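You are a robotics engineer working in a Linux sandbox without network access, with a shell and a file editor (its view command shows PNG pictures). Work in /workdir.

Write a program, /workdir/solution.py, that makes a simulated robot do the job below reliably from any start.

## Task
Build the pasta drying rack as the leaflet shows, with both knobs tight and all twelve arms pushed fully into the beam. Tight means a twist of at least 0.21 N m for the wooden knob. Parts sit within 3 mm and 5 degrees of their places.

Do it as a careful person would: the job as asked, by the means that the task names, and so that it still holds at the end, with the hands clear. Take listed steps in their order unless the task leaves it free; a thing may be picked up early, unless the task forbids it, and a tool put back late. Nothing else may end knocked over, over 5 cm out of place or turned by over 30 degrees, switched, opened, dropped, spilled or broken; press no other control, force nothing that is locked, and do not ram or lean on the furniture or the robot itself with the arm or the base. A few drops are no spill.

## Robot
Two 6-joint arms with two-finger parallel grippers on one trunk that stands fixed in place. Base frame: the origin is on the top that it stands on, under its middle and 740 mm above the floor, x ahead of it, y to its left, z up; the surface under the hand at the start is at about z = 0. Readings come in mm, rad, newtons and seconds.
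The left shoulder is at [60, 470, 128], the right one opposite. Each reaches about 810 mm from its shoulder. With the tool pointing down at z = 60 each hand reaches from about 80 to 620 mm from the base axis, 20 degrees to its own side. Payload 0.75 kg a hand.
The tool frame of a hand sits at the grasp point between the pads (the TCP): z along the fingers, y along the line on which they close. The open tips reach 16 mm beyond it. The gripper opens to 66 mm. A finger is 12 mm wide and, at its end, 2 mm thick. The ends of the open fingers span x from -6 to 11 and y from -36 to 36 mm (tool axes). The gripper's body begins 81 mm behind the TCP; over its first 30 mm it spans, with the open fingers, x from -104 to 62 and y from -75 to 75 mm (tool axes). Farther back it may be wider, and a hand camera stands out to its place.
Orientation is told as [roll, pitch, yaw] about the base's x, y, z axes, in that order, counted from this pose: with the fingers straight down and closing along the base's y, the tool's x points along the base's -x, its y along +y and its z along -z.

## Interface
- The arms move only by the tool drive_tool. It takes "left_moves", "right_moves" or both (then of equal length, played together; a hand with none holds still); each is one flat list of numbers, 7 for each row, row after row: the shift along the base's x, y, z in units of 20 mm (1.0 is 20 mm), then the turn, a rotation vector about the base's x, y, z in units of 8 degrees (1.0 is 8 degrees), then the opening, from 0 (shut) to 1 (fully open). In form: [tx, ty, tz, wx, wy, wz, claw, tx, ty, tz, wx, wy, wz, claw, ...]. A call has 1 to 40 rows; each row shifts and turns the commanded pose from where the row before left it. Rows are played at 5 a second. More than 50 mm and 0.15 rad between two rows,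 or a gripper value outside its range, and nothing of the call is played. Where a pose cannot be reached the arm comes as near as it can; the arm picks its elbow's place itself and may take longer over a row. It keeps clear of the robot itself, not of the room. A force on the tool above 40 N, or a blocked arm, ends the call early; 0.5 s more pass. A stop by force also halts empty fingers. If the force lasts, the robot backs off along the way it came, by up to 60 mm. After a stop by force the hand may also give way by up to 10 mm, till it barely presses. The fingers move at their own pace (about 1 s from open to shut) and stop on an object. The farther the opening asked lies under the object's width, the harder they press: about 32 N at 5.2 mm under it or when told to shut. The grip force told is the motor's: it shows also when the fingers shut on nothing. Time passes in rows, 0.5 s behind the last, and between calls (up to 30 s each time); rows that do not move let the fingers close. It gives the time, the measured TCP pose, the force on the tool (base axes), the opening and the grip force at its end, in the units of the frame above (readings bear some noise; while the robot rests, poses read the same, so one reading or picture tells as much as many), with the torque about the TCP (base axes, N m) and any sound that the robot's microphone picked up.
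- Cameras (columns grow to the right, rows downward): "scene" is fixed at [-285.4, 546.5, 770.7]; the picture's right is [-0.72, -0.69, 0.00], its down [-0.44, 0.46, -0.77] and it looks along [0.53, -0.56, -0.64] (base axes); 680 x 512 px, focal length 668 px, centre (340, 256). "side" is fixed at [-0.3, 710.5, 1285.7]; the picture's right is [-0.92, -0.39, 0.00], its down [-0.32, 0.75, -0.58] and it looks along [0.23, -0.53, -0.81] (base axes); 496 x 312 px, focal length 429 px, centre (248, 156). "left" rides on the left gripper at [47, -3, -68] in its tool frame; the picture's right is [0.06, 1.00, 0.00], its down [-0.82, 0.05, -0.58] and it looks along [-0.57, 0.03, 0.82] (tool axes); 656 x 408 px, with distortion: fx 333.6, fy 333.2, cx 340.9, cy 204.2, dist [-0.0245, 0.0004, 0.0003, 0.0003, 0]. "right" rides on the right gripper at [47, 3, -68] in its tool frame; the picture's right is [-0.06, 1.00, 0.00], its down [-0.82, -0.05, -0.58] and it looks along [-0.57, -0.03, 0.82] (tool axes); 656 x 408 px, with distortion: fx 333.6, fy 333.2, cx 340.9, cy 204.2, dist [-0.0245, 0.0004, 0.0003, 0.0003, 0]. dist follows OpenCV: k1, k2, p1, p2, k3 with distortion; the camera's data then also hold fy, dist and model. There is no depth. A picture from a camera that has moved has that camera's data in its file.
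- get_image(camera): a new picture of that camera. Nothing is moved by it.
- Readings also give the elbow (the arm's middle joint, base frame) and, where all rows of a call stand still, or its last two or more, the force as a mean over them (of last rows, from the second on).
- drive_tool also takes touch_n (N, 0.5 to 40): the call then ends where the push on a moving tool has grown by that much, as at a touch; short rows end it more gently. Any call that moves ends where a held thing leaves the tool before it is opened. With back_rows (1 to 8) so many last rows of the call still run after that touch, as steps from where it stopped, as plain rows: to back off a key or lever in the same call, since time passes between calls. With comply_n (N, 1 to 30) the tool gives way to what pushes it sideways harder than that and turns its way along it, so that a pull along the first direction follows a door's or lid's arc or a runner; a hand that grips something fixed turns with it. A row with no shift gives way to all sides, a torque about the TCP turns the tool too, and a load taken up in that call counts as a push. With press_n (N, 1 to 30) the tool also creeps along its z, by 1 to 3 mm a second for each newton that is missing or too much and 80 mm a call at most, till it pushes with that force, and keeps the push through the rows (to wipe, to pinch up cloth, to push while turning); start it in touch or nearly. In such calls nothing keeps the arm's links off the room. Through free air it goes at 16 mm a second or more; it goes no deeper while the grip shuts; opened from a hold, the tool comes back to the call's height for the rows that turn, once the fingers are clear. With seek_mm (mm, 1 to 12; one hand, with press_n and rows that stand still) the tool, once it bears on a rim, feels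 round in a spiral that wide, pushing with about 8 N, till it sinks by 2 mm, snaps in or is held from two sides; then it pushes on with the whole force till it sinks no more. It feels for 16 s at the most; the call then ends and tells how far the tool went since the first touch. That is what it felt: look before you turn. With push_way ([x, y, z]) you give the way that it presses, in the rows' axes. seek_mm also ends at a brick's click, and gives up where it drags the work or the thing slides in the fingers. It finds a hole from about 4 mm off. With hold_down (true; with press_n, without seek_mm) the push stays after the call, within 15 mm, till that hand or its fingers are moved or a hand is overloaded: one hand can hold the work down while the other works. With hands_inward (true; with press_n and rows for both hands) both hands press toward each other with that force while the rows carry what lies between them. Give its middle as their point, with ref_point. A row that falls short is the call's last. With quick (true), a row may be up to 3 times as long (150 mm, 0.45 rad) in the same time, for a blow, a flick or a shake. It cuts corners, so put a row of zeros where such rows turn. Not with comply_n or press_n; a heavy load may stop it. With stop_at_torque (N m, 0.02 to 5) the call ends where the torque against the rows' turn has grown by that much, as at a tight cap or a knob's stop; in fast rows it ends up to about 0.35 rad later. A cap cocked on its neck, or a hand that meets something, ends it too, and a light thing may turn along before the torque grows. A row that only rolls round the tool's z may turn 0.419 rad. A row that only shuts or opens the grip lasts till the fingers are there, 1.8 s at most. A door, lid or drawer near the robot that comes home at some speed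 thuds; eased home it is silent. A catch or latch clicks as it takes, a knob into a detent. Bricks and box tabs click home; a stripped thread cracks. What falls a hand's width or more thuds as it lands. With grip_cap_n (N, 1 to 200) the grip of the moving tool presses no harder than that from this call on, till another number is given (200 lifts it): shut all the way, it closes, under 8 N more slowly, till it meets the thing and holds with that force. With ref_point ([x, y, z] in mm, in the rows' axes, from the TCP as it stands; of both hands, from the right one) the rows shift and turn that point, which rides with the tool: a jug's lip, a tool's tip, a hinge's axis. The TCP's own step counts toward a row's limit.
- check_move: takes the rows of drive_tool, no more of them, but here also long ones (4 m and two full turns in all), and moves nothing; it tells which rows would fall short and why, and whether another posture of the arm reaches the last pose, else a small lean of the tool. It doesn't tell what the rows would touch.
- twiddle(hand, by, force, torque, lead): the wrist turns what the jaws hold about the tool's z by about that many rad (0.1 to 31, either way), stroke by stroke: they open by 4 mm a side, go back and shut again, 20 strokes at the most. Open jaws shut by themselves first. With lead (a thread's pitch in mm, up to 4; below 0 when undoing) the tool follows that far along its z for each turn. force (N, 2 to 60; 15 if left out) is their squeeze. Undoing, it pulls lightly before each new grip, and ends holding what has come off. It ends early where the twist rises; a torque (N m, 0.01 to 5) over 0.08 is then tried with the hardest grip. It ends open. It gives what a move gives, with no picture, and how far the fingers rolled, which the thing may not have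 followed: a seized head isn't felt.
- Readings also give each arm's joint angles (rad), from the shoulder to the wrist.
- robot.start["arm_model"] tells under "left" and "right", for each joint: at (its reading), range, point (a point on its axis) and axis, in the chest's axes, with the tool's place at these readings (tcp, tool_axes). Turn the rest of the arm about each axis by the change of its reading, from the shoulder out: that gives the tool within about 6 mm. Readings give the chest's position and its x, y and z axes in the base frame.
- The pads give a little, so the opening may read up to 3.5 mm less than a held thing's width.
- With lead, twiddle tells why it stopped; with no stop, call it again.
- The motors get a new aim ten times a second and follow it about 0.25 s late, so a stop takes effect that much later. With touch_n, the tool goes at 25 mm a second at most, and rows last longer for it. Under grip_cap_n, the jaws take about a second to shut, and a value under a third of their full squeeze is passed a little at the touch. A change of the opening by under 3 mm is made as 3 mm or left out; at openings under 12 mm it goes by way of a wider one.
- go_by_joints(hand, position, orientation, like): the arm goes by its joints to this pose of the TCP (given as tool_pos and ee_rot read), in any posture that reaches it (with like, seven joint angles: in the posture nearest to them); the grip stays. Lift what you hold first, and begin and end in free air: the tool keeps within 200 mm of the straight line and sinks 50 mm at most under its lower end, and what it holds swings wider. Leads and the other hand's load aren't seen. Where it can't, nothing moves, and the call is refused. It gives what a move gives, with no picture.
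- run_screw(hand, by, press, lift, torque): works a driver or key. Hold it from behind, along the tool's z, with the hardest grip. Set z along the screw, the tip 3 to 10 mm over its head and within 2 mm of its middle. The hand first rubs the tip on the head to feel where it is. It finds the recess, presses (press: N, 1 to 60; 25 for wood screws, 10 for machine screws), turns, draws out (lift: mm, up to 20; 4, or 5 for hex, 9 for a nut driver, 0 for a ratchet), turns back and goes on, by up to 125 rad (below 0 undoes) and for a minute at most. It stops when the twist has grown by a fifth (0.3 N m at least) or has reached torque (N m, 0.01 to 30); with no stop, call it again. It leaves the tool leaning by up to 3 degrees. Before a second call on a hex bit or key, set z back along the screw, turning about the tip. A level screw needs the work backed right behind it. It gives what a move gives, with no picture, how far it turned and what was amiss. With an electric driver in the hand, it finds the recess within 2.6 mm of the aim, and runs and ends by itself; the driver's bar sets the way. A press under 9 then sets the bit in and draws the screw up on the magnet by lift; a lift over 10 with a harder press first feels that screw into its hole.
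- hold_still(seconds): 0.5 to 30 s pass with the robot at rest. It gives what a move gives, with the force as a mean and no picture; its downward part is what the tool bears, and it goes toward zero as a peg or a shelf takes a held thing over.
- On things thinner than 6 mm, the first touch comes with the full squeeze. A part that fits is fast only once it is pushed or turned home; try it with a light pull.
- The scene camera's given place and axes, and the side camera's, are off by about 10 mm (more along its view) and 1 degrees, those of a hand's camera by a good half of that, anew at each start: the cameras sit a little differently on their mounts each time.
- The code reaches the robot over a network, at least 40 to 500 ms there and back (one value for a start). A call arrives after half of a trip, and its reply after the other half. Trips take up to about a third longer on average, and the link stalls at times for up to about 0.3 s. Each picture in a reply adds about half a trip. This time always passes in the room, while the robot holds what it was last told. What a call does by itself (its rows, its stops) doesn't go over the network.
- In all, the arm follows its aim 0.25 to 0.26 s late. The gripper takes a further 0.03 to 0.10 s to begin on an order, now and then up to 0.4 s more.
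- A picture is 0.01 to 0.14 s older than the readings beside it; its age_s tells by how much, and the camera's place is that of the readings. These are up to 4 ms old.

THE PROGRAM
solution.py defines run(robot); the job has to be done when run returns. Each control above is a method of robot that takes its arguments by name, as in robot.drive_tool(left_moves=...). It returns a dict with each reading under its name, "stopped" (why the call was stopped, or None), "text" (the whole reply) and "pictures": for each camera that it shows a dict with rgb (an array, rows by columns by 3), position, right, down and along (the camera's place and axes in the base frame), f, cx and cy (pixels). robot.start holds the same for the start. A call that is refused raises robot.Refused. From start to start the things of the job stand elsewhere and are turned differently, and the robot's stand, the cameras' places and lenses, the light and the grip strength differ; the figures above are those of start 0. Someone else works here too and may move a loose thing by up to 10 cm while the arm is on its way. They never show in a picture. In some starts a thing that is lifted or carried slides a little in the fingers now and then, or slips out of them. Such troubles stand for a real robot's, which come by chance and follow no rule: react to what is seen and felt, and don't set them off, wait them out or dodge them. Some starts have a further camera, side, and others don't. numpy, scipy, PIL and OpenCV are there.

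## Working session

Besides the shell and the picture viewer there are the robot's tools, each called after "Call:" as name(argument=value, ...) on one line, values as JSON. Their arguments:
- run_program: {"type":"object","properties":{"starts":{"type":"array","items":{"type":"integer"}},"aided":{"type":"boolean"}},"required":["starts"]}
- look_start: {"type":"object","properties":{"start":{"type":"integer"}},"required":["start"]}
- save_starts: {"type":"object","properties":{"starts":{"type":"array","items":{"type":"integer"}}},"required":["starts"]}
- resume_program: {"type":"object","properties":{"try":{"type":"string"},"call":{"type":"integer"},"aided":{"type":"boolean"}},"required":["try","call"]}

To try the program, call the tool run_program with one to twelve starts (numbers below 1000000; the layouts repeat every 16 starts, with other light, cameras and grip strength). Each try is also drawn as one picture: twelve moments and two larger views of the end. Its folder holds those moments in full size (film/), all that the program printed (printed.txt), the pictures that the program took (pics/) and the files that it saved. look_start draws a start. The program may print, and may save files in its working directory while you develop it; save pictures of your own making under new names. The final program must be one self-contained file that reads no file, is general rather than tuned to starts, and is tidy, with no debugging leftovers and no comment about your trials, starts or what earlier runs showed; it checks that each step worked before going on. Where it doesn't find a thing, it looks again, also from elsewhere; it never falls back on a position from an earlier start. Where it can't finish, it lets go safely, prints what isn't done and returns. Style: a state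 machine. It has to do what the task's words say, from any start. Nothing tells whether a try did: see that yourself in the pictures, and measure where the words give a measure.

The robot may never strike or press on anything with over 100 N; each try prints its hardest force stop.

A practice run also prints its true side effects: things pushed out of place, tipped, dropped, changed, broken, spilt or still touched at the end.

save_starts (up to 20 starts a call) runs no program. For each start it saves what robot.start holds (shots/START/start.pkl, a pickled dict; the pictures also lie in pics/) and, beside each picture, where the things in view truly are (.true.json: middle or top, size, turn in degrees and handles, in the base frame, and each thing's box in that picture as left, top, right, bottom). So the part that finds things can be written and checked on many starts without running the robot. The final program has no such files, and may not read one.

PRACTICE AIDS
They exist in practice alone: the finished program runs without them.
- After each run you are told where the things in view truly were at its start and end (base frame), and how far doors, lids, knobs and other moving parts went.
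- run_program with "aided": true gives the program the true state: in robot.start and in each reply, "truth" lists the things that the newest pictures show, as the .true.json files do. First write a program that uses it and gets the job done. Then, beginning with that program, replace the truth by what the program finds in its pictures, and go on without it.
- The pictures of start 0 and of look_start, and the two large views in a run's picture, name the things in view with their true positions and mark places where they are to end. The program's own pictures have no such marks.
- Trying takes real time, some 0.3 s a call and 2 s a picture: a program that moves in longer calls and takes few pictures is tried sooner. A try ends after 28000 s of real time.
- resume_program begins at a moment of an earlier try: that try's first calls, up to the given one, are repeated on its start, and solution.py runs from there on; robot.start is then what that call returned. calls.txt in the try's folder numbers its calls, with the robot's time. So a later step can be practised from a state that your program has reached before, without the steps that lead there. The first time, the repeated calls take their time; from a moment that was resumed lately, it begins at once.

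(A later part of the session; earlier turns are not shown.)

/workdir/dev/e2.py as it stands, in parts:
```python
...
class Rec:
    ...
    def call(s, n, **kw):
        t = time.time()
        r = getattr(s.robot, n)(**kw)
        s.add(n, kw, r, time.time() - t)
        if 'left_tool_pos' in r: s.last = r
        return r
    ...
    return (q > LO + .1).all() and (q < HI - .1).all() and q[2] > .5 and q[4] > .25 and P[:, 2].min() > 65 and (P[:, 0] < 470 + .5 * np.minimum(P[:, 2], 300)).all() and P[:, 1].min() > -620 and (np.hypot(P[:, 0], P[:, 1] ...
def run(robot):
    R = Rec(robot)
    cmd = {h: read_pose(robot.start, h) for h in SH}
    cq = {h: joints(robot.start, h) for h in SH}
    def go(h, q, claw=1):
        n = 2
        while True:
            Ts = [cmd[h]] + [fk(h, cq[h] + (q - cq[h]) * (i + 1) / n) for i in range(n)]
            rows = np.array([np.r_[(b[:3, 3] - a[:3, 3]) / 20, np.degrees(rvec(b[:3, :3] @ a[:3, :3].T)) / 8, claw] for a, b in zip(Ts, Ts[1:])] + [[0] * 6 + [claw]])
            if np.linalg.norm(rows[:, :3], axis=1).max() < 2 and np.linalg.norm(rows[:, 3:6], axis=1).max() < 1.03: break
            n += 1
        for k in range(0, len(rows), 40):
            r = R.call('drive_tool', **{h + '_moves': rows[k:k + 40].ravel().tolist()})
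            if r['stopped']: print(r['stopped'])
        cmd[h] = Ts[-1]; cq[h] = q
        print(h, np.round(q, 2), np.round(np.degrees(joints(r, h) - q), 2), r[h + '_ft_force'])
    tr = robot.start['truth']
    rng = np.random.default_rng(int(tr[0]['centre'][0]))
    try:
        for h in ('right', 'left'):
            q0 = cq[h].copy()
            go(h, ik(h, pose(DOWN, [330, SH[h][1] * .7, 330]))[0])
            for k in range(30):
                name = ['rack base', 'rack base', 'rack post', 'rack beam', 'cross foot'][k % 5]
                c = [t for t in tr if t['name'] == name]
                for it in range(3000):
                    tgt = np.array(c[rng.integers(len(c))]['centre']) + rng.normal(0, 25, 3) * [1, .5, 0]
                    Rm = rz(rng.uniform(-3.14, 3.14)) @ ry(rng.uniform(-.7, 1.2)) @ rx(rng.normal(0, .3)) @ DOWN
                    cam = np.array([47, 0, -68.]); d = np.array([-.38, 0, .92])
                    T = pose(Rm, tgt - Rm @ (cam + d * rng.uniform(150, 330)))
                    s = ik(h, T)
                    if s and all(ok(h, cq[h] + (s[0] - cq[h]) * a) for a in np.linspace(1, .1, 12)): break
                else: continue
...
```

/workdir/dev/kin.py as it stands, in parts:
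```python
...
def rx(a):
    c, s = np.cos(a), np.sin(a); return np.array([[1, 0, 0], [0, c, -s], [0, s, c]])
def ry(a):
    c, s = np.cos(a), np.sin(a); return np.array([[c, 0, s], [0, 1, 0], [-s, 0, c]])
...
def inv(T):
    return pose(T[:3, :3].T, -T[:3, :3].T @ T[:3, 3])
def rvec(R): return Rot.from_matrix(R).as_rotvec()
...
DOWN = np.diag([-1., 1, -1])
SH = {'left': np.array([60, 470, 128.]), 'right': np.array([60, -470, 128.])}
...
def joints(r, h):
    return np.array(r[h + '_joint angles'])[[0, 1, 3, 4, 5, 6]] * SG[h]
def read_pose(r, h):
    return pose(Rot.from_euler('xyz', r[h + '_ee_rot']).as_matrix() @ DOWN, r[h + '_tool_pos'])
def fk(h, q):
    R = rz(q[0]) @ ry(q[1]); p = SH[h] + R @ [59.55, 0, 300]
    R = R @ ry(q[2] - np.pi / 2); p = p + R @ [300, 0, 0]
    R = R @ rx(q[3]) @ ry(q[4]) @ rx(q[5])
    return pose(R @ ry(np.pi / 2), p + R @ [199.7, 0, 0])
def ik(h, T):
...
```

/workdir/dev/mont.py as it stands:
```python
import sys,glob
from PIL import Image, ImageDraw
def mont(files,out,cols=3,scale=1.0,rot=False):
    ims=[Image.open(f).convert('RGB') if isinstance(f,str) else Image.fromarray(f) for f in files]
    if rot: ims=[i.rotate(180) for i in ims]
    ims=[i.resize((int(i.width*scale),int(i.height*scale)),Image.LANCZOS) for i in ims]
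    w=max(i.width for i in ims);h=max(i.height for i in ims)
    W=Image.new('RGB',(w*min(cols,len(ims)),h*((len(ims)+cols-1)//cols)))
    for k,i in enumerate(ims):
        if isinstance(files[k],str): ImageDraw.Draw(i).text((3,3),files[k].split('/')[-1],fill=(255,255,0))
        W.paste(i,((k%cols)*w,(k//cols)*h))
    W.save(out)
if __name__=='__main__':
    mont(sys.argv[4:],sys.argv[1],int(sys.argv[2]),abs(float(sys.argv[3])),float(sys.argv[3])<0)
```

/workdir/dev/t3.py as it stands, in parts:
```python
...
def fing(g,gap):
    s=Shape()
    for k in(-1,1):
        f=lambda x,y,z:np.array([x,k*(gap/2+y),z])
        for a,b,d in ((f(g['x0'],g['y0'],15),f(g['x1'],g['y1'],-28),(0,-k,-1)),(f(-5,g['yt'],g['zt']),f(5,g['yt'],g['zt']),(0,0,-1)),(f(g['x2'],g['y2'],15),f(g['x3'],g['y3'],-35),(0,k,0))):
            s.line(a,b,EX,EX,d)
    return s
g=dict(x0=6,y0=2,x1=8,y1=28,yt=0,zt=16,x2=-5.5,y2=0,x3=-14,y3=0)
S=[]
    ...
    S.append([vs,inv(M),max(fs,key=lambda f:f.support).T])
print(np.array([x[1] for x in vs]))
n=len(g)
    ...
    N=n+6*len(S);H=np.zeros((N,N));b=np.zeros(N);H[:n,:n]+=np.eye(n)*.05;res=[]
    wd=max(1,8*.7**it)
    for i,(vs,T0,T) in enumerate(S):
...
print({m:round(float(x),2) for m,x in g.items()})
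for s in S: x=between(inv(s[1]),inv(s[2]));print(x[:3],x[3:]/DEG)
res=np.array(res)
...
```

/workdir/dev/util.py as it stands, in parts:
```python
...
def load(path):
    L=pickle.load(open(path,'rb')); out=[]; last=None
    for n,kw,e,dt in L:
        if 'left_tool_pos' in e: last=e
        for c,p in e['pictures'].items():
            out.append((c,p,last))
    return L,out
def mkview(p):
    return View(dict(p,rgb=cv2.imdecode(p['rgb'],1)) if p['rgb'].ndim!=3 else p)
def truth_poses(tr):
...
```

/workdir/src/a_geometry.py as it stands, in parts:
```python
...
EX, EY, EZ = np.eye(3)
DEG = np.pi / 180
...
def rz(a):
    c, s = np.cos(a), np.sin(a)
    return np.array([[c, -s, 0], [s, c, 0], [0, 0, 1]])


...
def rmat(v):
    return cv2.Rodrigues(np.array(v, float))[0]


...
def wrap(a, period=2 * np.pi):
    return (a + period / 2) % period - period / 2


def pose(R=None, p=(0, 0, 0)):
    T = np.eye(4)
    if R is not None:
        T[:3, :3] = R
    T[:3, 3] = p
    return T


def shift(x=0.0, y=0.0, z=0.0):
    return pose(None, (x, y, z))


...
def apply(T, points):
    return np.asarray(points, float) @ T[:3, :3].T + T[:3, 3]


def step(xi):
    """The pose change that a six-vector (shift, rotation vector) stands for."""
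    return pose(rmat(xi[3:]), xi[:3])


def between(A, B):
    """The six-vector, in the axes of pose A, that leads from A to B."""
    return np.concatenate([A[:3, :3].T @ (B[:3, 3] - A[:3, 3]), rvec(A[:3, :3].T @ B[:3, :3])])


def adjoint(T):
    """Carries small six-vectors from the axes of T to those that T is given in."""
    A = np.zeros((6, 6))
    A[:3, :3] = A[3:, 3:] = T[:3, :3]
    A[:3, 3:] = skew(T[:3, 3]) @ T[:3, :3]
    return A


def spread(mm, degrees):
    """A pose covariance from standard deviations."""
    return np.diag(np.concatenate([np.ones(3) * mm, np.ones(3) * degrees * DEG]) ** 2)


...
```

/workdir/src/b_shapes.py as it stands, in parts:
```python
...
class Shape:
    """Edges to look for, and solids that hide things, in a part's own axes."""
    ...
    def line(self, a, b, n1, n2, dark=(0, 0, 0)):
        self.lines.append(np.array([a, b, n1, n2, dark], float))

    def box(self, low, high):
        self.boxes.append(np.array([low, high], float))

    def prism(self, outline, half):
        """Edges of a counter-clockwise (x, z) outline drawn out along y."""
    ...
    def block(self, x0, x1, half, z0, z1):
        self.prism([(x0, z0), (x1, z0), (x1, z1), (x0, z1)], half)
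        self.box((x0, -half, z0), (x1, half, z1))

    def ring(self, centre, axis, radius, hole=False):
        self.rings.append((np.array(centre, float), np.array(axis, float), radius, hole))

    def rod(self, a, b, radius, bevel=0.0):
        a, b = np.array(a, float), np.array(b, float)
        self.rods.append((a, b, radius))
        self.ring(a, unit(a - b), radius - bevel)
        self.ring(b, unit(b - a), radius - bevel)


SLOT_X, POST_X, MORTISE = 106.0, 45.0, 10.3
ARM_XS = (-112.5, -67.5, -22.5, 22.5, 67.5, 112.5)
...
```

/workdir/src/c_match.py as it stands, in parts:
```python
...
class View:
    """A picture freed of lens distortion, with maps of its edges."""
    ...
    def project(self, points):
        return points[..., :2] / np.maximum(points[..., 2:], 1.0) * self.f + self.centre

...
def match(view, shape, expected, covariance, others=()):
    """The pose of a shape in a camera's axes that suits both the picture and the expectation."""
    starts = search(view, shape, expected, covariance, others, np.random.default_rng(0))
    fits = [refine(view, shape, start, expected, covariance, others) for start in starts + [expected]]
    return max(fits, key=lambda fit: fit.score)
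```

View /workdir/tmp/a.png

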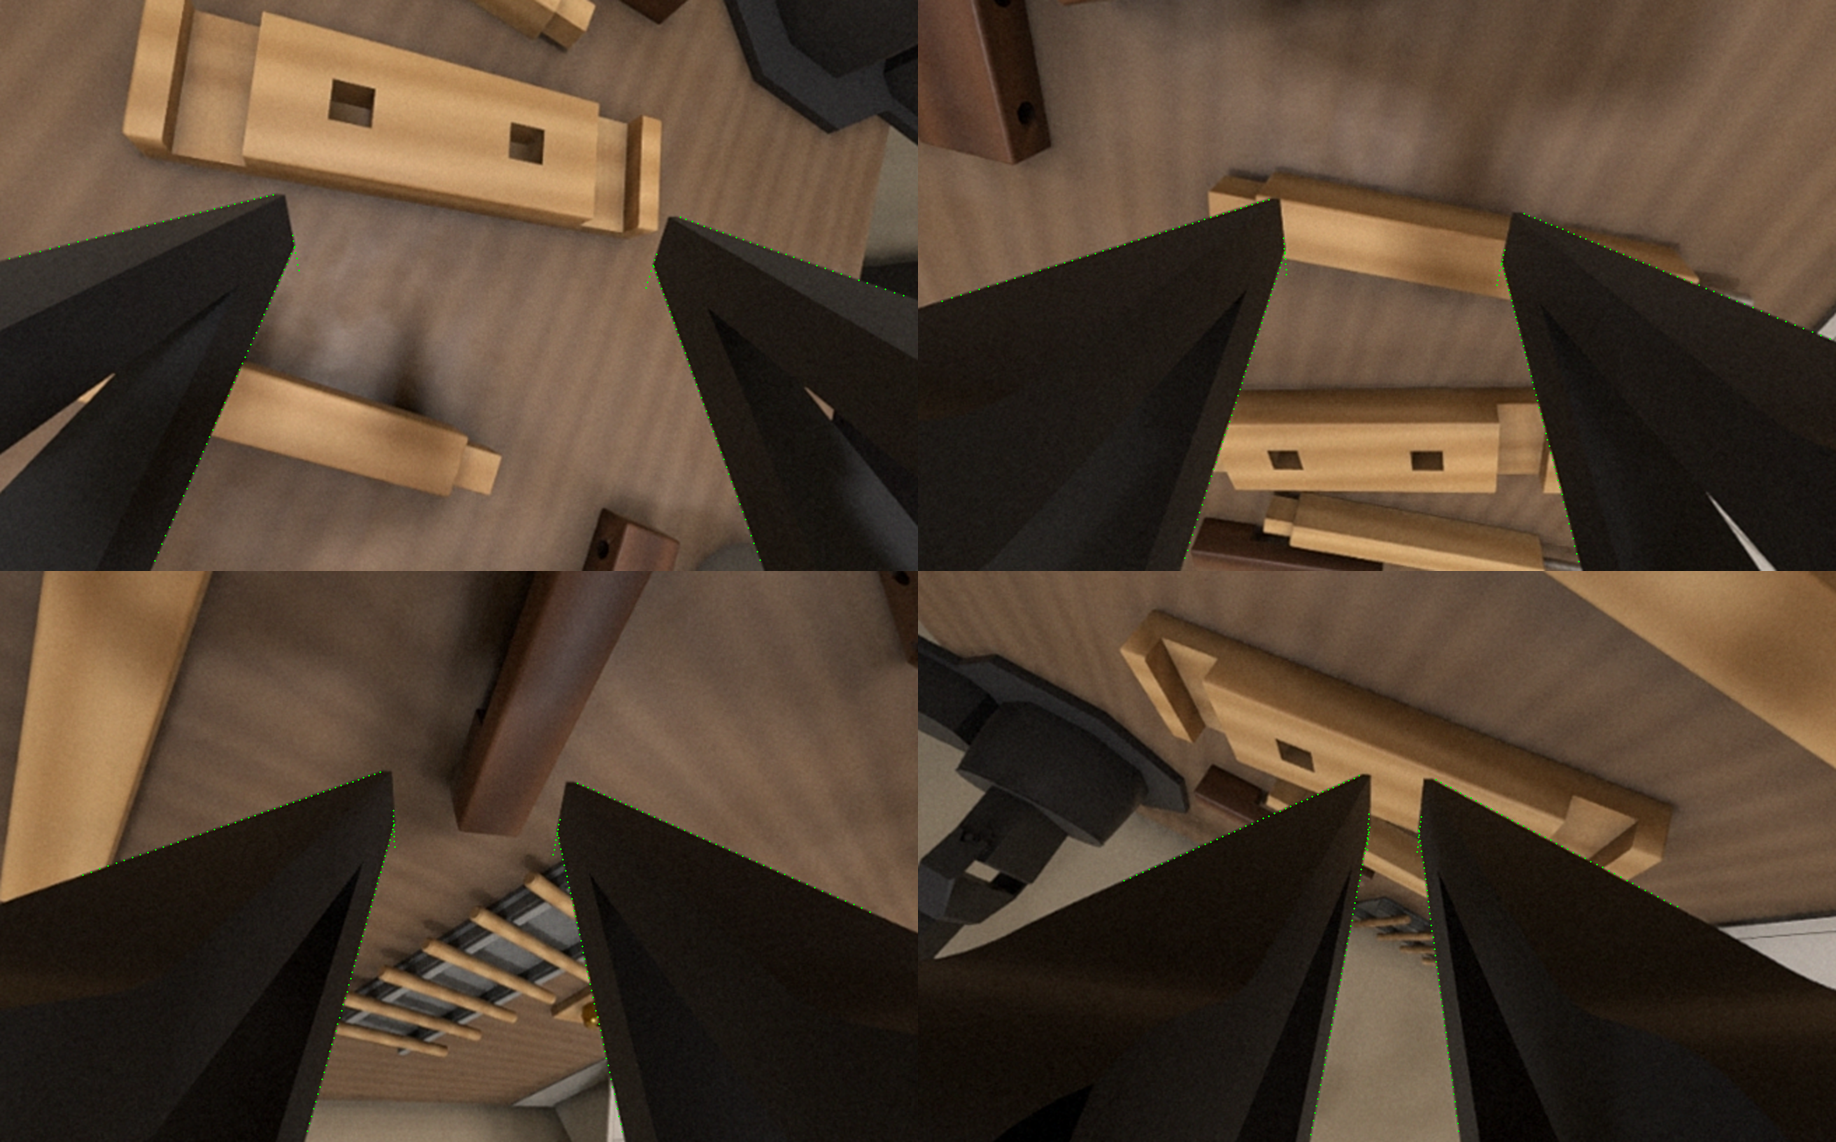

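```bash
cd /workdir/dev; python3 - <<'EOF'
s=open('t3.py').read()
s=s.replace("(f(-5,g['yt'],g['zt']),f(5,g['yt'],g['zt']),(0,0,-1))","(f(2,g['yt'],g['zt']),f(9,g['yt2'],g['zt2']),(0,k,0))")
import re
s=re.sub(r"\ng=dict.*","\ng=dict(x0=11,y0=1.3,x1=18.5,y1=20.4,yt=0,zt=15.5,yt2=0,zt2=15.5,x2=1.5,y2=0,x3=-18,y3=5)",s)
s=s.replace("print(np.array([x[1] for x in vs]))","""for st in range(16):
  if st in(12,6,1,3): continue
  r=pickle.load(open(f'../shots/{st}/start.pkl','rb'))
  for h in('left','right'):
    v=View(r['pictures'][h]);M=inv(kin.read_pose(r,h))@v.given;gap=r[h+'_finger_gap']
    f=match(v,fing(g,gap),inv(M),spread(4,.3));v.maps={}
    S.append([[(v,gap)],inv(M),f.T])
for s in S: s[0]=[x for x in s[0] if not 50<x[1]<65]""")
s=s.replace("wd=max(1,8*.7**it)","wd=max(1,3*.7**it)")
s=s.replace("for s in S: x=between(inv(s[1]),inv(s[2]));print(x[:3],x[3:]/DEG)","X=np.array([between(inv(s[1]),inv(s[2])) for s in S])/[1,1,1,DEG,DEG,DEG];print(X[:14],X.mean(0),X.std(0),abs(X).max(0))")
open('t3.py','w').write(s)
EOF
python3 t3.py | tail -20
```

```text
[array([ 22.36,  21.67, -42.94]), array([ 21.54,  34.96, -42.92]), array([ 22.94, -19.61, -44.37])]
{'x0': 9.68, 'y0': 1.18, 'x1': 18.19, 'y1': 20.39, 'yt': -0.07, 'zt': 13.93, 'yt2': -0.03, 'zt2': 13.96, 'x2': 0.39, 'y2': -0.21, 'x3': -17.92, 'y3': 4.93}
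[[ 0.14 -3.07  8.    0.1   0.08 -0.07]
 [-1.99  0.07 -9.55  0.38 -0.5   0.12]
 [-1.14  2.48  0.27 -0.02 -0.11 -0.01]
 [ 3.89  1.17  6.95  0.53  0.04  0.27]
 [-3.69 -5.61  0.75 -0.46 -0.03  0.02]
 [ 1.18  2.33  2.92 -0.15 -0.42 -0.04]
 [ 5.18  2.36  1.97 -0.45  0.23 -0.29]
 [-3.56 -0.92 -6.84  0.37  0.18  0.27]
 [-0.24  0.53  0.77  0.16 -0.29  0.15]
 [-0.35 -1.92 -2.71  0.08 -0.41 -0.02]
 [ 2.44  3.28  8.58 -0.18  0.09  0.12]
 [ 5.66  3.1  -2.54  0.44 -0.38 -0.04]
 [-1.39  0.99 -2.77 -0.11 -0.09  0.24]
 [10.23  2.46  6.91 -0.17  0.1   0.07]] [ 0.42 -0.01 -0.   -0.   -0.02  0.01] [3.44 2.68 5.93 0.35 0.3  0.27] [10.23  6.51 13.34  0.93  0.51  0.75]
1.0 [array([0.02, 0.87, 0.37]), array([0.05, 0.84, 0.32]), array([-0.01,  0.82,  0.28])]
3.0 [array([0.02, 0.81, 0.33]), array([0.05, 0.79, 0.38]), array([-0.  ,  0.82,  0.24])]
4.0 [array([0.  , 0.85, 0.25]), array([-0.03,  0.88,  0.24]), array([0.01, 0.86, 0.25])]
7.0 [array([0.01, 0.85, 0.21]), array([0.  , 0.88, 0.15]), array([-0.01,  0.87,  0.2 ])]
```

```bash
cd /workdir/src; python3 - <<'EOF'
s=open('b_shapes.py').read()
s=s[:s.index("SLOT_X, POST_X")]+'''# Long parts lie along their own x. Outer sizes are those that show, a little inside the rounded edges.
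SLOT_X, POST_X = 105.0, 46.0
ARM_XS = (-115.0, -69.0, -23.0, 23.0, 69.0, 115.0)
TENON, STUD = 22.0, 40.0


def base_shape():
    s = Shape()
    a, b, end, m = SLOT_X - 15.35, SLOT_X + 15.2, 134.2, 10.05
    s.prism([(-end, -14.3), (end, -14.3), (end, 15), (b, 15), (b, 0.4), (a, 0.4), (a, 15),
             (-a, 15), (-a, 0.4), (-b, 0.4), (-b, 15), (-end, 15)], 34.7)
    for x0, x1, top in ((-end, end, 0.4), (-a, a, 15), (b, end, 15), (-end, -b, 15)):
        s.box((x0, -34.7, -14.3), (x1, 34.7, top))
    for x in (-POST_X, POST_X):
        for out in (EX, EY, -EX, -EY):
            middle, along = np.array([x, 0, 15]) + m * out, np.cross(EZ, out)
            s.line(middle - m * along, middle + m * along, EZ, EZ, -out)
    return s


def foot_shape():
    s = Shape()
    n, end, low, high = 35.4, 79.7, -14.3, 14.7
    s.prism([(-end, low), (-n, low), (-n, -0.6), (n, -0.6), (n, low), (end, low), (end, high), (-end, high)], 14.55)
    for x0, x1, bottom in ((-end, end, -0.6), (-end, -n, low), (n, end, low)):
        s.box((x0, -14.55, bottom), (x1, 14.55, high))
    return s


def post_shape():
    s = Shape()
    s.block(-99.7, 99.7, 14.7, -14.7, 14.7)
    s.block(-100 - TENON, -99.7, 9.85, -9.85, 9.85)
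    s.rod((99.7, 0, 0), (99.7 + STUD, 0, 0), 3.6, 0.3)
    return s


def beam_shape():
    s = Shape()
    s.block(-134.7, 134.7, 19.45, -12.7, 12.4)
    for side in (-1, 1):
        for x in (-POST_X, POST_X):
            s.ring((x, 0, 12.9 * side), side * EZ, 4.35, hole=True)
        for x in ARM_XS:
            s.ring((x, 20.2 * side, 0), side * EY, 4.95, hole=True)
    return s


def rod_shape(a, b, radius, bevel):
    s = Shape()
    s.rod(a, b, radius, bevel)
    return s


def finger_shape(gap):
    """The straight edges that the fingers show to their own camera, in tool axes."""
    s = Shape()
    for side in (-1, 1):
        for a, b, dark in (((10.28, 1.85, 14.8), (18.49, 20.39, -26.7), (0, -side, -1)),
                           ((1.5, -0.05, 15.25), (9.3, -0.05, 15.25), (0, side, 0)),
                           ((0.14, -0.06, 14.8), (-17.62, 4.93, -33.7), (0, side, 0))):
            s.line(*[(x, side * (gap / 2 + y), z) for x, y, z in (a, b)], EX, EX, dark)
    return s


SHAPES = {'base': base_shape(), 'foot': foot_shape(), 'post': post_shape(), 'beam': beam_shape(),
          'knob': rod_shape((0, 0, -11), (0, 0, 11), 14.0, 0.5),
          'arm': rod_shape((-75, 0, 0), (75, 0, 0), 4.9, 0.4)}
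'''
open('b_shapes.py','w').write(s)
EOF
cd ../dev; cat > t4.py <<'EOF'
from util import *
MOUNT={'left':pose(rmat([-0.4901,-0.4616,1.46]),[46.9,-2.75,-67.85]),'right':pose(rmat([-0.4686,-0.4981,1.5749]),[47.0,2.85,-69.0])}
D=[];tri=[]
for st in (12,6,1,3):
  L,P=load(f'../runs/003_start{st}/log.pkl')
  TR=[e.get('truth') for n,kw,e,dt in L for c in e['pictures']]
  for h in('left','right'):
    vs=[(mkview(p),r,tr) for (c,p,r),tr in zip(P,TR) if c==h]
    M=MOUNT[h];A=adjoint(M);cov=A@spread([3.5,3.5,6],.35)@A.T
    fs=[match(v,finger_shape(r[h+'_finger_gap']),inv(M),cov) for v,r,_ in vs[:14]]
    for v,_,_ in vs: v.maps={}
    T0=max(fs,key=lambda f:f.support).T;fs=[f for f in fs if f.support>.8]
    x=np.linalg.lstsq(np.vstack([f.rows for f in fs]),np.concatenate([f.values+f.rows@between(T0,f.T) for f in fs]),rcond=None)[0]
    Mt=inv(T0@step(x)); rec=[]
    for v,r,tr in vs[1:]:
        Tc=v.given@inv(M);Tp=kin.read_pose(r,h);Tj=kin.fk(h,kin.joints(r,h))
        tri.append([between(Tc,Tp),between(Tc,Tj),between(Tp,Tj)])
        g=r[h+'_finger_gap'];m=np.zeros((v.h,v.w),np.uint8)
        for s in(-1,1):
            pts=np.array([(x,s*(g/2+y),z) for x,y,z in [(10.2,0,15.3),(10.2,1.8,15.3),(19.5,22.5,-31),(19.5,70,-31),(-22,70,-45),(-22,6.1,-45),(0,0,15.3)]])
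            cv2.fillPoly(m,[v.project(apply(inv(Mt),pts)).round().astype(np.int32)],1)
        v.hidden=cv2.dilate(m,np.ones((7,7)))>0
        out=[]
        for i,(k,Tw) in enumerate(truth_poses(tr)[:6]):
            T=inv(Tc@Mt)@Tw;A=adjoint(inv(T));f=match(v,SHAPES[k],T,A@spread(8,2.5)@A.T)
            if f.count>110 and f.support>.85: out.append((k,Tw,f.T,np.linalg.qr(f.rows,mode='r'),np.linalg.qr(f.rows)[0].T@f.values))
        v.maps={}
        if out: rec.append((Tc,kin.joints(r,h),out,r[h+'_ft_force'],r[h+'_torque']))
    D.append((st,h,Mt,rec))
tri=np.array(tri)/[1,1,1,DEG,DEG,DEG];print(tri.mean(0),'\n',tri.std(0))
pickle.dump(D,open('../tmp/armdata.pkl','wb'))
EOF
python3 t4.py
cat > t5.py <<'EOF'
from util import *
from scipy.optimize import least_squares
D=pickle.load(open('../tmp/armdata.pkl','rb'));OUT=[]
for st,h,Mt,rec in D:
    keys=sorted({tuple(Tw[:2,3]) for r in rec for k,Tw,*_ in r[2]})
    n=len(rec);N=6*n+3*len(keys);Ts=[r[0].copy() for r in rec];ob=np.zeros((len(keys),3))
    for it in range(4):
        H=np.zeros((N,N));b=np.zeros(N);pw=np.tile([1/.3**2,1/.3**2,1/(.3*DEG)**2],len(keys))
        H[6*n:,6*n:]+=np.diag(pw);b[6*n:]-=pw*ob.ravel()
        for i,r in enumerate(rec):
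            for k,Tw,Tf,R,y in r[2]:
                j=keys.index(tuple(Tw[:2,3]));To=Tw@pose(rz(ob[j,2]),[*ob[j,:2],0])
                e=y-R@between(Tf,inv(Ts[i]@Mt)@To);J=np.zeros((6,N))
                J[:,6*i:6*i+6]=-R@adjoint(inv(To)@Ts[i]);J[:,6*n+3*j:6*n+3*j+3]=R[:,[0,1,5]]
                w=1 if it<2 else 1/(1+e@e/30)
                H+=w*J.T@J;b+=w*J.T@e
        C=np.linalg.inv(H);d=C@b
        Ts=[T@step(d[6*i:6*i+6]) for i,T in enumerate(Ts)];ob+=d[6*n:].reshape(-1,3)
    rows=[]
    for i,r in enumerate(rec):
        Ci=C[6*i:6*i+6,6*i:6*i+6];sd=np.sqrt(np.diag(Ci))
        if sd[:3].max()>.9: continue
        a=kin.ik(h,r[0]);t=kin.ik(h,Ts[i])
        if not t: continue
        j=int(r[1][4]<0)
        rows.append((a[j],r[0],Ts[i],Ci,r[3],r[4]))
        if st==12 and h=='left' or st==6 and h=='right' and i<16: print(a[j],wrap(t[j]-a[j])/DEG,Ts[i][:3,3]-r[0][:3,3],between(r[0],Ts[i])[3:]/DEG)
    OUT.append((st,h,rows)); print(st,h,len(rows))
pickle.dump(OUT,open('../tmp/armpose.pkl','wb'))
EOF
python3 t5.py
```

```text
[[-0.01 -0.01 -0.01  0.    0.    0.  ]
 [ 0.02 -0.02 -0.01 -0.    0.04  0.  ]
 [ 0.03 -0.   -0.   -0.    0.04  0.  ]] 
 [[0.62 0.65 0.48 0.09 0.09 0.09]
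 [0.67 0.71 0.54 0.09 0.1  0.11]
 [0.28 0.29 0.28 0.05 0.06 0.08]]
[-1.09  0.47  1.23 -0.42  0.77 -2.9 ] [ 1.7   0.06 -0.23 -3.82  2.05  2.84] [5.3  5.69 1.25] [-2.1  -0.63 -1.04]
[-0.81  0.56  1.42 -1.27  1.01 -1.25] [ 1.69  0.13 -0.41 -3.2   1.83  2.25] [10.98  4.34 11.01] [0.83 3.13 0.11]
[-1.1   0.55  1.02  0.    1.57  0.3 ] [ 1.63  0.3  -0.76 -3.55  1.91  2.89] [0.03 4.25 1.72] [3.84 0.2  1.35]
[-0.94 -0.01  1.69 -0.28  1.63  0.63] [ 1.93  0.23 -0.28 -3.65  1.71  3.09] [-2.08  0.92  4.93] [ 3.79 -1.6   1.55]
[-1.27  0.68  0.91  0.22  1.78 -1.9 ] [ 1.7   4.41 -7.29 -2.98  7.15  4.27] [ 2.89  2.29 -1.64] [-5.44  1.99  2.92]
[-1.07  0.59  1.16 -0.55  0.8  -2.04] [ 1.83  0.17 -0.32 -3.8   2.06  2.93] [7.3  5.58 2.51] [-1.75  1.43 -0.93]
[-1.02  0.45  1.45 -0.56  0.78  0.44] [ 1.89  0.83 -2.08 -3.23  3.42  2.18] [7.57 1.53 5.98] [ 2.59  0.25 -1.05]
[-1.03  0.44  1.52 -0.62  1.65 -1.6 ] [ 2.18  0.11  0.31 -3.55  1.92  3.2 ] [4.39 2.62 8.12] [-1.04  4.54  1.79]
[-0.98  0.39  1.24 -0.12  1.49  2.9 ] [ 2.09 -0.3   0.52 -3.94  1.42  3.18] [-0.53  6.85  1.79] [-3.55 -2.14  0.82]
[-1.24  0.51  1.44  0.08  0.35  2.94] [ 1.78 -0.14  0.3  -4.92  1.38  4.1 ] [11.07  9.   -4.44] [-0.18 -1.66 -1.71]
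[-0.98  0.48  1.39 -0.3   1.43  1.77] [ 1.46 -0.62  0.5  -3.4   1.27  2.48] [-1.97  2.95  7.11] [-0.11 -3.71  0.74]
[-1.08  0.56  1.1  -0.19  1.1   0.14] [ 1.67  0.45 -1.03 -3.78  2.04  2.86] [3.5  3.53 2.24] [ 3.01  0.62 -0.21]
[-0.91  0.43  1.39 -0.96  0.84 -1.68] [ 1.82  0.06 -0.01 -3.85  1.86  3.06] [7.75 4.97 6.7 ] [-0.63  2.56 -0.52]
[-0.6   0.47  1.52 -0.82  1.55 -1.77] [ 1.98  0.47 -0.18 -3.66  2.04  2.88] [5.97 2.9  8.94] [-1.62  4.25  1.43]
[-1.13  0.8   0.87 -0.38  0.97 -2.69] [ 1.72 -0.23  0.4  -3.89  1.64  3.12] [5.45 6.93 1.89] [-2.69  0.14 -0.5 ]
[-0.83  0.75  1.02 -1.04  1.09 -1.82] [ 1.73  0.29 -0.2  -3.95  1.92  3.03] [8.28 5.84 8.61] [-1.22  3.26  0.32]
[-1.04  0.39  1.11 -0.04  1.34  2.6 ] [ 1.68 -0.33  0.5  -3.75  1.3   2.94] [-0.93  6.43 -0.38] [-2.12 -2.75  0.52]
[-0.92  0.36  1.28 -0.37  1.68 -1.43] [ 1.67 -0.09 -0.04 -3.18  1.54  2.81] [0.26 3.72 6.03] [-0.21  3.52  1.74]
[-1.28  0.57  1.12  0.15  0.78 -2.74] [ 1.76 -0.48  0.91 -3.89  0.89  3.14] [ 7.72  9.18 -4.42] [-2.2  -0.68 -0.95]
[-1.11  0.57  1.23 -0.22  0.87  0.92] [ 1.58  0.19 -0.57 -3.86  1.88  2.89] [3.85 4.05 1.64] [ 2.31 -1.27 -0.84]
[-1.17  0.64  1.08  0.15  1.34  0.08] [ 1.54  1.6  -3.17 -3.27  4.14  3.15] [ 2.21  4.27 -0.13] [3.35 2.42 0.79]
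[-0.77  0.66  0.65 -0.32  1.92  2.64] [ 1.88  0.    0.01 -3.79  1.74  2.92] [0.09 7.4  4.59] [-2.78 -2.68  2.51]
12 left 22
12 right 27
6 left 15
[ 0.19 -0.72  2.65  1.19  0.77  1.65] [-2.7  -0.23  0.47  3.55  1.38 -2.62] [ 4.5  -4.44  5.51] [-0.76  2.46  1.35]
[ 1.15  0.34  1.49 -0.38  1.59 -0.26] [-1.42 -1.29  1.33  3.75 -1.4  -1.64] [-4.07 -2.78 -2.33] [-3.72 -1.98 -0.4 ]
[ 0.68 -0.03  1.92  0.03  1.38  1.25] [-1.89 -1.16  1.22  3.48 -1.08 -2.66] [-2.54 -0.03  1.02] [-2.3   3.02 -0.07]
[1.03 0.41 1.48 0.9  1.06 1.73] [-1.33 -0.92  1.18  3.92 -0.11 -2.42] [ 5.11 -1.38 10.34] [-0.5   3.42  0.54]
[ 0.11  0.22  1.76  0.25  1.24 -2.13] [-1.21 -0.22  0.21  3.11  0.05 -1.76] [0.89 1.81 3.1 ] [ 1.88 -2.41  0.42]
[ 1.03 -0.03  1.71 -0.4   1.26 -2.25] [-1.81 -1.16  1.02  4.11 -0.76 -2.22] [-3.69 -4.33 -2.57] [ 2.48 -2.56  0.75]
[ 0.77  0.31  1.48 -0.05  1.42 -1.33] [-1.5  -0.81  1.01  3.95 -0.76 -2.1 ] [-3.24  0.26  0.73] [-0.36 -4.02  0.01]
[ 0.33  0.25  1.72  0.2   1.43 -2.45] [-1.17 -0.46  0.53  3.09 -0.06 -1.72] [-1.48  2.72  2.91] [ 2.77 -1.92 -0.16]
[ 0.74 -0.25  2.17  0.12  0.63  2.85] [-1.89 -0.92  0.99  4.81 -0.42 -3.26] [-0.24 -3.96  1.52] [1.49 1.16 2.2 ]
[ 1.08 -0.01  1.87 -0.51  1.22 -0.98] [-1.39 -0.85  0.63  3.8  -0.63 -1.76] [-4.72 -3.06 -3.39] [-1.72 -3.05  0.91]
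[-0.15 -0.72  2.36  0.65  1.55  0.45] [-2.28 -0.21  0.38  3.09  0.23 -2.67] [3.64 2.3  5.39] [-3.38  0.36 -0.75]
[ 0.33 -0.34  2.26 -0.03  0.99 -0.64] [-1.56 -0.   -0.17  3.56  0.06 -2.22] [-0.2   2.75  0.91] [-1.99 -1.7   1.25]
[ 1.19  0.19  1.97 -0.89  0.97 -1.28] [-0.87 -0.7   0.85  3.1  -0.59 -0.8 ] [-3.59 -7.31 -5.31] [-0.82 -2.63  1.52]
6 right 24
1 left 4
1 right 19
3 left 10
3 right 17
```

```bash
cd /workdir/dev; sed -i 's/if out: rec.append((Tc,/if out: rec.append((Tp,/' t4.py; python3 t4.py >/dev/null; python3 t5.py > /dev/null; cat > t6.py <<'EOF'
from util import *
from scipy.optimize import least_squares
O=[o for o in pickle.load(open('../tmp/armpose.pkl','rb')) if len(o[2])>8]
def grav(q):
    R1=ry(q[1]);e=R1@[59.55,0,300];R2=R1@ry(q[2]-np.pi/2);w=e+R2@[300,0,0];R3=R2@rx(q[3]);R5=R3@ry(q[4])@rx(q[5])
    cs=[(R1@[16,0,211],.95),(e+R2@[170,0,0],.75),(w+R5@[85,0,15],.7)]
    t=lambda o,a,cs:sum(m*np.cross(c-o,[0,0,-9.81e-3])@a for c,m in cs)
    return np.array([0,t(0,EY,cs),t(e,EY,cs[1:]),t(w,R2[:,0],cs[2:]),t(w,R3[:,1],cs[2:]),t(w,R5[:,0],cs[2:])])
for mode in('off','tool','flex','back','both'):
    def res(x,raw=False):
        out=[]
        for i,(st,h,rows) in enumerate(O):
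            for q,Tr,Tt,C,F,M in rows:
                g=grav(q);dq=x[18+6*i:24+6*i].copy()
                if mode in('flex','both'): dq+=x[6:12]*g
                if mode in('back','both'): dq+=x[12:18]*np.tanh(g/.03)
                T=kin.fk(h,q+dq*DEG)
                if mode!='off': T=T@step(x[:6]*[1,1,1,DEG,DEG,DEG])
                e=between(Tt,T)
                out.append(e/[1,1,1,DEG,DEG,DEG] if raw else np.linalg.solve(np.linalg.cholesky(C+spread(.4,.08)),e))
        return np.array(out) if raw else np.r_[np.ravel(out),x[:6]*[.3,.3,.3,2,2,2],x[6:18]*.3]
    s=least_squares(res,np.zeros(18+6*len(O)),loss='soft_l1',max_nfev=12);r=res(s.x,True)
    print(mode,round(s.cost),r.std(0),'tool',s.x[:6],'flex',s.x[6:12],'back',s.x[12:18])
    if mode in('off','both'):
      k=0
      for i,o in enumerate(O): print(o[:2],s.x[18+6*i:24+6*i],r[k:k+len(o[2])].std(0));k+=len(o[2])
EOF
python3 t6.py
```

```text
off 1107 [1.57 1.69 1.5  0.47 0.61 0.23] tool [0. 0. 0. 0. 0. 0.] flex [0. 0. 0. 0. 0. 0.] back [0. 0. 0. 0. 0. 0.]
(12, 'left') [ 1.71 -0.04 -0.02 -3.57  1.66  2.8 ] [1.34 1.55 0.44 0.54 0.39 0.23]
(12, 'right') [-0.21  0.05  0.1   0.43  0.05 -1.58] [1.04 0.64 0.58 0.21 0.32 0.21]
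(6, 'left') [-1.36 -0.08 -0.1   1.64 -1.65  0.72] [1.07 1.26 0.6  0.38 0.29 0.15]
(6, 'right') [-1.1  -0.56  0.43  3.26 -0.22 -1.53] [1.13 1.68 0.86 0.46 0.34 0.2 ]
(1, 'right') [ 1.71 -0.12 -0.04 -2.24 -2.1   1.74] [2.15 1.4  2.78 0.49 0.85 0.2 ]
(3, 'left') [-0.38  0.31 -0.41  1.22  0.39  2.41] [2.16 0.73 3.02 0.37 1.33 0.22]
(3, 'right') [ 1.8  -0.07  0.44 -3.66 -1.86 -2.6 ] [1.72 3.04 1.07 0.56 0.36 0.36]
tool 820 [1.52 1.57 1.49 0.47 0.61 0.23] tool [-1.8  -0.07  0.56 -0.12 -0.01  0.23] flex [ 0. -0.  0. -0.  0. -0.] back [ 0.  0.  0. -0. -0. -0.]
flex 810 [1.48 1.55 1.5  0.47 0.6  0.22] tool [-1.82 -0.05  0.74 -0.12 -0.01 -0.02] flex [-0.    0.   -0.11  0.09  0.04 -0.02] back [-0.  0.  0.  0. -0. -0.]
back 816 [1.51 1.57 1.49 0.47 0.61 0.22] tool [-1.79 -0.07  0.58 -0.12 -0.01  0.21] flex [ 0. -0. -0.  0. -0. -0.] back [-0.    0.    0.04  0.01 -0.01 -0.  ]
both 873 [1.49 1.57 1.51 0.47 0.61 0.25] tool [-1.76  0.01  0.32 -0.11 -0.01  0.2 ] flex [ 0.   -0.01 -0.07  0.02 -0.18  0.01] back [ 0.    0.05  0.22  0.01  0.01 -0.03]
(12, 'left') [ 1.77  0.04 -0.23 -3.65  1.8   2.64] [1.22 1.55 0.43 0.52 0.41 0.26]
(12, 'right') [-0.13  0.02  0.03  0.29  0.17 -1.5 ] [0.9  0.62 0.57 0.2  0.36 0.2 ]
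(6, 'left') [-1.4  -0.19  0.08  1.83 -1.6   0.29] [0.88 1.09 0.74 0.38 0.27 0.15]
(6, 'right') [-1.23 -0.62  0.41  3.28 -0.19 -1.9 ] [0.89 1.44 0.94 0.5  0.33 0.19]
(1, 'right') [ 1.8  -0.17 -0.   -2.36 -2.21  1.58] [2.1  1.4  2.74 0.46 0.84 0.17]
(3, 'left') [-0.44  0.21 -0.34  1.31  0.29  2.06] [2.23 0.61 3.1  0.33 1.31 0.21]
(3, 'right') [ 1.77 -0.06  0.27 -3.72 -1.76 -2.92] [1.73 2.84 1.02 0.59 0.37 0.32]
```

```bash
cd /workdir/dev; cat > t7.py <<'EOF'
from util import *
exec(open('t6.py').read().split("for mode")[0])
def jac(h,q):
    T=kin.fk(h,q);return np.array([between(T,kin.fk(h,q+1e-5*e))/1e-5 for e in np.eye(6)]).T
feats={'none':lambda q,g,t,d:np.zeros((0,6)),'torque':lambda q,g,t,d:[t],'signtorque':lambda q,g,t,d:[np.tanh(t/[2,2,2,.2,.2,.05])],'dir':lambda q,g,t,d:[np.sign(d)],'q':lambda q,g,t,d:[q-[0,.3,1.4,0,1.2,0]],'grav':lambda q,g,t,d:[g-[0,4,2.5,0,0,0]],'gsign':lambda q,g,t,d:[np.tanh(g/.05)*[0,0,0,1,1,1]]}
for st,h,rows in O:
  if st not in(12,6): continue
  for name,fn in feats.items():
    A=[];Y=[];Wt=[];qp=rows[0][0]
    for q,Tr,Tt,C,F,M in rows:
        J=jac(h,q);R=Tr[:3,:3];t=J[:3].T@(R.T@F)/1000+J[3:].T@(R.T@M)
        f=fn(q,grav(q),t,q-qp);qp=q
        A.append(np.hstack([J*DEG]+[J*DEG*x for x in f]));Y.append(between(Tr,Tt@shift(1.8,0,-.5)));Wt.append(np.linalg.inv(np.linalg.cholesky(C+spread(.3,.08))))
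    A,Y,Wt=map(np.array,(A,Y,Wt));w=np.ones(len(A))
    for it in range(6):
        a=(Wt@A*w[:,None,None]).reshape(-1,A.shape[2]);y=((Wt@Y[...,None])[...,0]*w[:,None]).ravel()
        x=np.linalg.solve(a.T@a+np.eye(a.shape[1])*.05,a.T@y);r=Y-A@x;c=((Wt@r[...,None])**2).sum((1,2));w=1/np.sqrt(1+c/25)
    print(st,h,name.ljust(10),np.median(c).round(1),1.48*np.median(abs(r),0)/[1,1,1,DEG,DEG,DEG],x[6:])
EOF
python3 t7.py
```

```text
12 left none       25.1 [0.92 0.92 0.67 0.39 0.28 0.17] []
12 left torque     23.1 [0.92 0.96 0.65 0.41 0.25 0.12] [-0.01 -0.03  0.    0.01  0.   -1.52]
12 left signtorque 25.4 [0.85 0.96 0.71 0.39 0.28 0.12] [-0.07 -0.05  0.01 -0.05  0.02 -0.17]
12 left dir        21.4 [1.02 1.05 0.56 0.37 0.29 0.18] [ 0.06  0.02  0.03 -0.01 -0.04 -0.04]
12 left q          14.5 [0.92 0.75 0.7  0.36 0.29 0.12] [ 0.62  0.25  0.24  0.06 -0.16  0.02]
12 left grav       22.4 [0.83 0.86 0.62 0.36 0.33 0.2 ] [ 0.    0.02 -0.18  0.28  0.46  0.74]
12 left gsign      22.8 [0.93 0.94 0.66 0.42 0.3  0.17] [0.   0.   0.   0.06 0.05 0.03]
12 right none       5.6 [0.67 0.46 0.41 0.16 0.13 0.09] []
12 right torque     5.5 [0.61 0.51 0.39 0.18 0.13 0.1 ] [-0.02 -0.02  0.   -0.05 -0.    0.06]
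12 right signtorque 5.7 [0.64 0.51 0.37 0.18 0.12 0.09] [-0.03 -0.04  0.   -0.01  0.01 -0.  ]
12 right dir        5.0 [0.48 0.53 0.31 0.17 0.13 0.09] [-0.01  0.01  0.03  0.04  0.03  0.02]
12 right q          5.5 [0.55 0.47 0.38 0.2  0.12 0.12] [-0.06 -0.06 -0.04  0.07  0.03  0.01]
12 right grav       6.2 [0.44 0.5  0.35 0.19 0.11 0.1 ] [ 0.   -0.   -0.05 -0.18 -0.18 -0.44]
12 right gsign      5.6 [0.47 0.47 0.39 0.19 0.13 0.1 ] [ 0.    0.    0.   -0.04 -0.02 -0.04]
6 left none       22.5 [0.92 1.06 0.84 0.34 0.22 0.14] []
6 left torque     17.6 [0.77 0.99 0.77 0.28 0.23 0.19] [ 0.02  0.    0.01  0.1  -0.    0.59]
6 left signtorque 17.5 [0.8  1.07 0.8  0.29 0.21 0.2 ] [ 0.04  0.01  0.04  0.06 -0.02  0.07]
6 left dir        19.4 [0.8  1.08 0.81 0.33 0.22 0.13] [-0.01  0.01 -0.03 -0.02 -0.   -0.01]
6 left q          17.9 [0.91 0.97 0.71 0.3  0.18 0.1 ] [-0.19  0.26  0.06 -0.12  0.07  0.01]
6 left grav       15.2 [0.7  0.9  0.45 0.31 0.22 0.11] [ 0.    0.04 -0.04  0.12 -0.42 -2.72]
6 left gsign      18.3 [0.86 1.07 0.9  0.27 0.22 0.09] [ 0.    0.    0.    0.02  0.19 -0.2 ]
6 right none       33.0 [1.17 1.86 1.12 0.5  0.3  0.21] []
6 right torque     30.6 [0.75 1.84 1.06 0.52 0.29 0.15] [ 0.03  0.01 -0.03 -0.13  0.06 -0.95]
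6 right signtorque 32.1 [0.78 1.87 1.13 0.48 0.22 0.17] [ 0.12  0.01 -0.03 -0.1  -0.   -0.06]
6 right dir        32.2 [0.78 1.49 1.28 0.42 0.29 0.28] [ 0.12 -0.05  0.01 -0.03  0.03 -0.03]
6 right q          26.9 [0.86 1.21 1.15 0.46 0.22 0.32] [ 0.38 -0.22 -0.13 -0.12 -0.06  0.02]
6 right grav       34.6 [0.85 1.76 1.   0.44 0.27 0.15] [ 0.   -0.02 -0.25  0.37  0.22  0.31]
6 right gsign      37.2 [1.   1.59 1.16 0.47 0.27 0.13] [0.   0.   0.   0.1  0.   0.02]
```

```bash
cd /workdir/dev; cat > t7.py <<'EOF'
from util import *
exec(open('t6.py').read().split("for mode")[0])
def jac(h,q):
    T=kin.fk(h,q);return np.array([between(T,kin.fk(h,q+1e-5*e))/1e-5 for e in np.eye(6)]).T
def links(h,q):
    T0=pose(None,kin.SH[h]);T1=T0@pose(rz(q[0]));T2=T1@pose(ry(q[1]));T3=T2@shift(59.55,0,300)@pose(ry(q[2]-np.pi/2));T4=T3@shift(300)@pose(rx(q[3]));T5=T4@pose(ry(q[4]));T6=kin.fk(h,q)
    return [adjoint(inv(T6)@T)*[1,1,1,DEG,DEG,DEG] for T in(T0,T1,T2,T3,T4,T5,T6)]
feats={'none':lambda J,L,q:[],'split':lambda J,L,q:[J*DEG*np.array([1,1,1,0,0,0])[:,None]]}
for i in (0,1,3,4,5,6): feats['link%d'%i]=lambda J,L,q,i=i:[L[i]]
feats['all']=lambda J,L,q:L
for st,h,rows in O:
  if (st,h) not in((12,'left'),(6,'right'),(6,'left')): continue
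  for name,fn in feats.items():
    A=[];Y=[];Wt=[]
    for q,Tr,Tt,C,F,M in rows:
        J=jac(h,q)
        A.append(np.hstack([J*DEG]+fn(J,links(h,q),q)));Y.append(between(Tr,Tt@shift(1.8,0,-.5)));Wt.append(np.linalg.inv(np.linalg.cholesky(C+spread(.3,.08))))
    A,Y,Wt=map(np.array,(A,Y,Wt));w=np.ones(len(A))
    for it in range(6):
        a=(Wt@A*w[:,None,None]).reshape(-1,A.shape[2]);y=((Wt@Y[...,None])[...,0]*w[:,None]).ravel()
        x=np.linalg.solve(a.T@a+np.eye(a.shape[1])*.02,a.T@y);r=Y-A@x;c=((Wt@r[...,None])**2).sum((1,2));w=1/np.sqrt(1+c/25)
    print(st,h,name.ljust(6),np.median(c).round(1),1.48*np.median(abs(r),0)/[1,1,1,DEG,DEG,DEG],x[:12] if name in('split','link0') else '')
EOF
python3 t7.py
```

```text
12 left none   25.1 [0.92 0.92 0.67 0.39 0.28 0.17] 
12 left split  14.3 [0.71 1.01 0.67 0.14 0.25 0.13] [ 1.12 -0.01 -0.07 -3.67  1.37  2.43  0.59 -0.07 -0.12  0.31  0.3   0.  ]
12 left link0  5.4 [0.65 0.6  0.33 0.11 0.25 0.12] [ 0.55  0.21 -0.14 -3.69  1.4   2.44  5.5   3.54  0.87 -0.14 -0.1   0.57]
12 left link1  11.1 [0.77 0.9  0.39 0.14 0.25 0.09] 
12 left link3  11.6 [0.82 0.78 0.42 0.14 0.25 0.09] 
12 left link4  11.1 [0.8  0.75 0.57 0.26 0.29 0.11] 
12 left link5  14.4 [1.08 1.02 0.52 0.22 0.24 0.19] 
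12 left link6  18.7 [0.91 1.04 0.42 0.28 0.3  0.13] 
12 left all    2.7 [0.68 0.33 0.33 0.11 0.17 0.11] 
6 left none   22.5 [0.92 1.06 0.84 0.34 0.22 0.14] 
6 left split  13.1 [0.69 0.85 0.45 0.16 0.24 0.14] [-1.08 -0.28 -0.19  1.67 -1.54  0.88 -0.36  0.09  0.17  0.26  0.26  0.  ]
6 left link0  5.5 [0.58 0.29 0.42 0.19 0.26 0.09] [-0.32  0.   -0.64  1.87 -1.64  1.34 -8.72 -0.69  0.29  0.06  0.49 -0.32]
6 left link1  10.3 [0.71 0.67 0.64 0.15 0.2  0.09] 
6 left link3  11.6 [0.51 0.82 0.77 0.17 0.14 0.15] 
6 left link4  13.8 [0.78 1.05 0.51 0.22 0.13 0.15] 
6 left link5  13.8 [0.67 0.99 0.56 0.2  0.14 0.11] 
6 left link6  15.4 [1.05 0.93 0.58 0.32 0.22 0.18] 
6 left all    4.0 [0.48 0.6  0.5  0.12 0.21 0.09] 
6 right none   33.0 [1.17 1.86 1.12 0.5  0.3  0.21] 
6 right split  27.8 [0.76 1.15 0.83 0.3  0.28 0.17] [-0.68 -0.5   0.23  3.38 -0.18 -1.17 -0.47 -0.32  0.41 -0.4  -0.45  0.  ]
6 right link0  4.7 [0.42 0.39 0.41 0.24 0.2  0.07] [-0.48 -0.62 -0.11  3.03 -0.12 -1.39 -0.86 -2.72 -0.19  0.08  0.62 -0.48]
6 right link1  22.4 [0.88 1.26 0.93 0.34 0.27 0.15] 
6 right link3  23.6 [1.05 1.19 0.98 0.39 0.32 0.19] 
6 right link4  20.0 [0.97 1.36 1.02 0.41 0.27 0.25] 
6 right link5  28.4 [1.28 1.49 1.14 0.34 0.24 0.25] 
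6 right link6  30.5 [1.1  1.66 1.06 0.47 0.18 0.24] 
6 right all    3.4 [0.42 0.41 0.46 0.15 0.2  0.06] 
```

```bash
cd /workdir/dev; python3 - <<'EOF'
s=open('e2.py').read()
s=s[:s.index("HP = ")]+'''
def run(robot):
    R = Rec(robot)
    cq = {h: ik(h, read_pose(robot.start, h))[0] for h in SH}
    out = []
    def go(h, q, n=None, tag=''):
        n = n or int(np.abs(q - cq[h]).max() / .05) + 1
        Ts = [fk(h, cq[h] + (q - cq[h]) * i / n) for i in range(n + 1)]
        rows = np.array([np.r_[(b[:3, 3] - a[:3, 3]) / 20, np.degrees(rvec(b[:3, :3] @ a[:3, :3].T)) / 8, 1] for a, b in zip(Ts, Ts[1:])])
        r = R.call('drive_tool', **{h + '_moves': rows.ravel().tolist()})
        assert not r['stopped']
        cq[h] = q; out.append((h, tag, q, read_pose(r, h), joints(r, h), r[h + '_ft_force'], r[h + '_torque'], r['clock']))
    rng = np.random.default_rng(0)
    try:
        for h, T in (('right', pose(DOWN, [400, -150, 90])), ('right', pose(DOWN, [300, -250, 260])), ('left', pose(rx(-.6) @ rz(-1.57) @ DOWN, [300, 20, 245]))):
            q0 = ik(h, T)[0]
            go(h, q0, tag='far'); go(h, q0, tag='wait'); go(h, q0, 10, tag='wait')
            for j in range(6):
                for d in (.5, 1, 1.5, 2, 1.7, 1.4, 1.1, .8, .4, 0):
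                    go(h, q0 + np.radians(d) * np.eye(6)[j], tag='j%d' % j)
            for k in range(25):
                go(h, ik(h, pose(None, rng.normal(0, 4, 3)) @ T)[0], tag='rand')
    finally:
        pickle.dump(out, open('out.pkl', 'wb'))
'''
open('e3.py','w').write(s)
EOF
cat kin.py e3.py > ../solution.py
```

```text
(no output)
```

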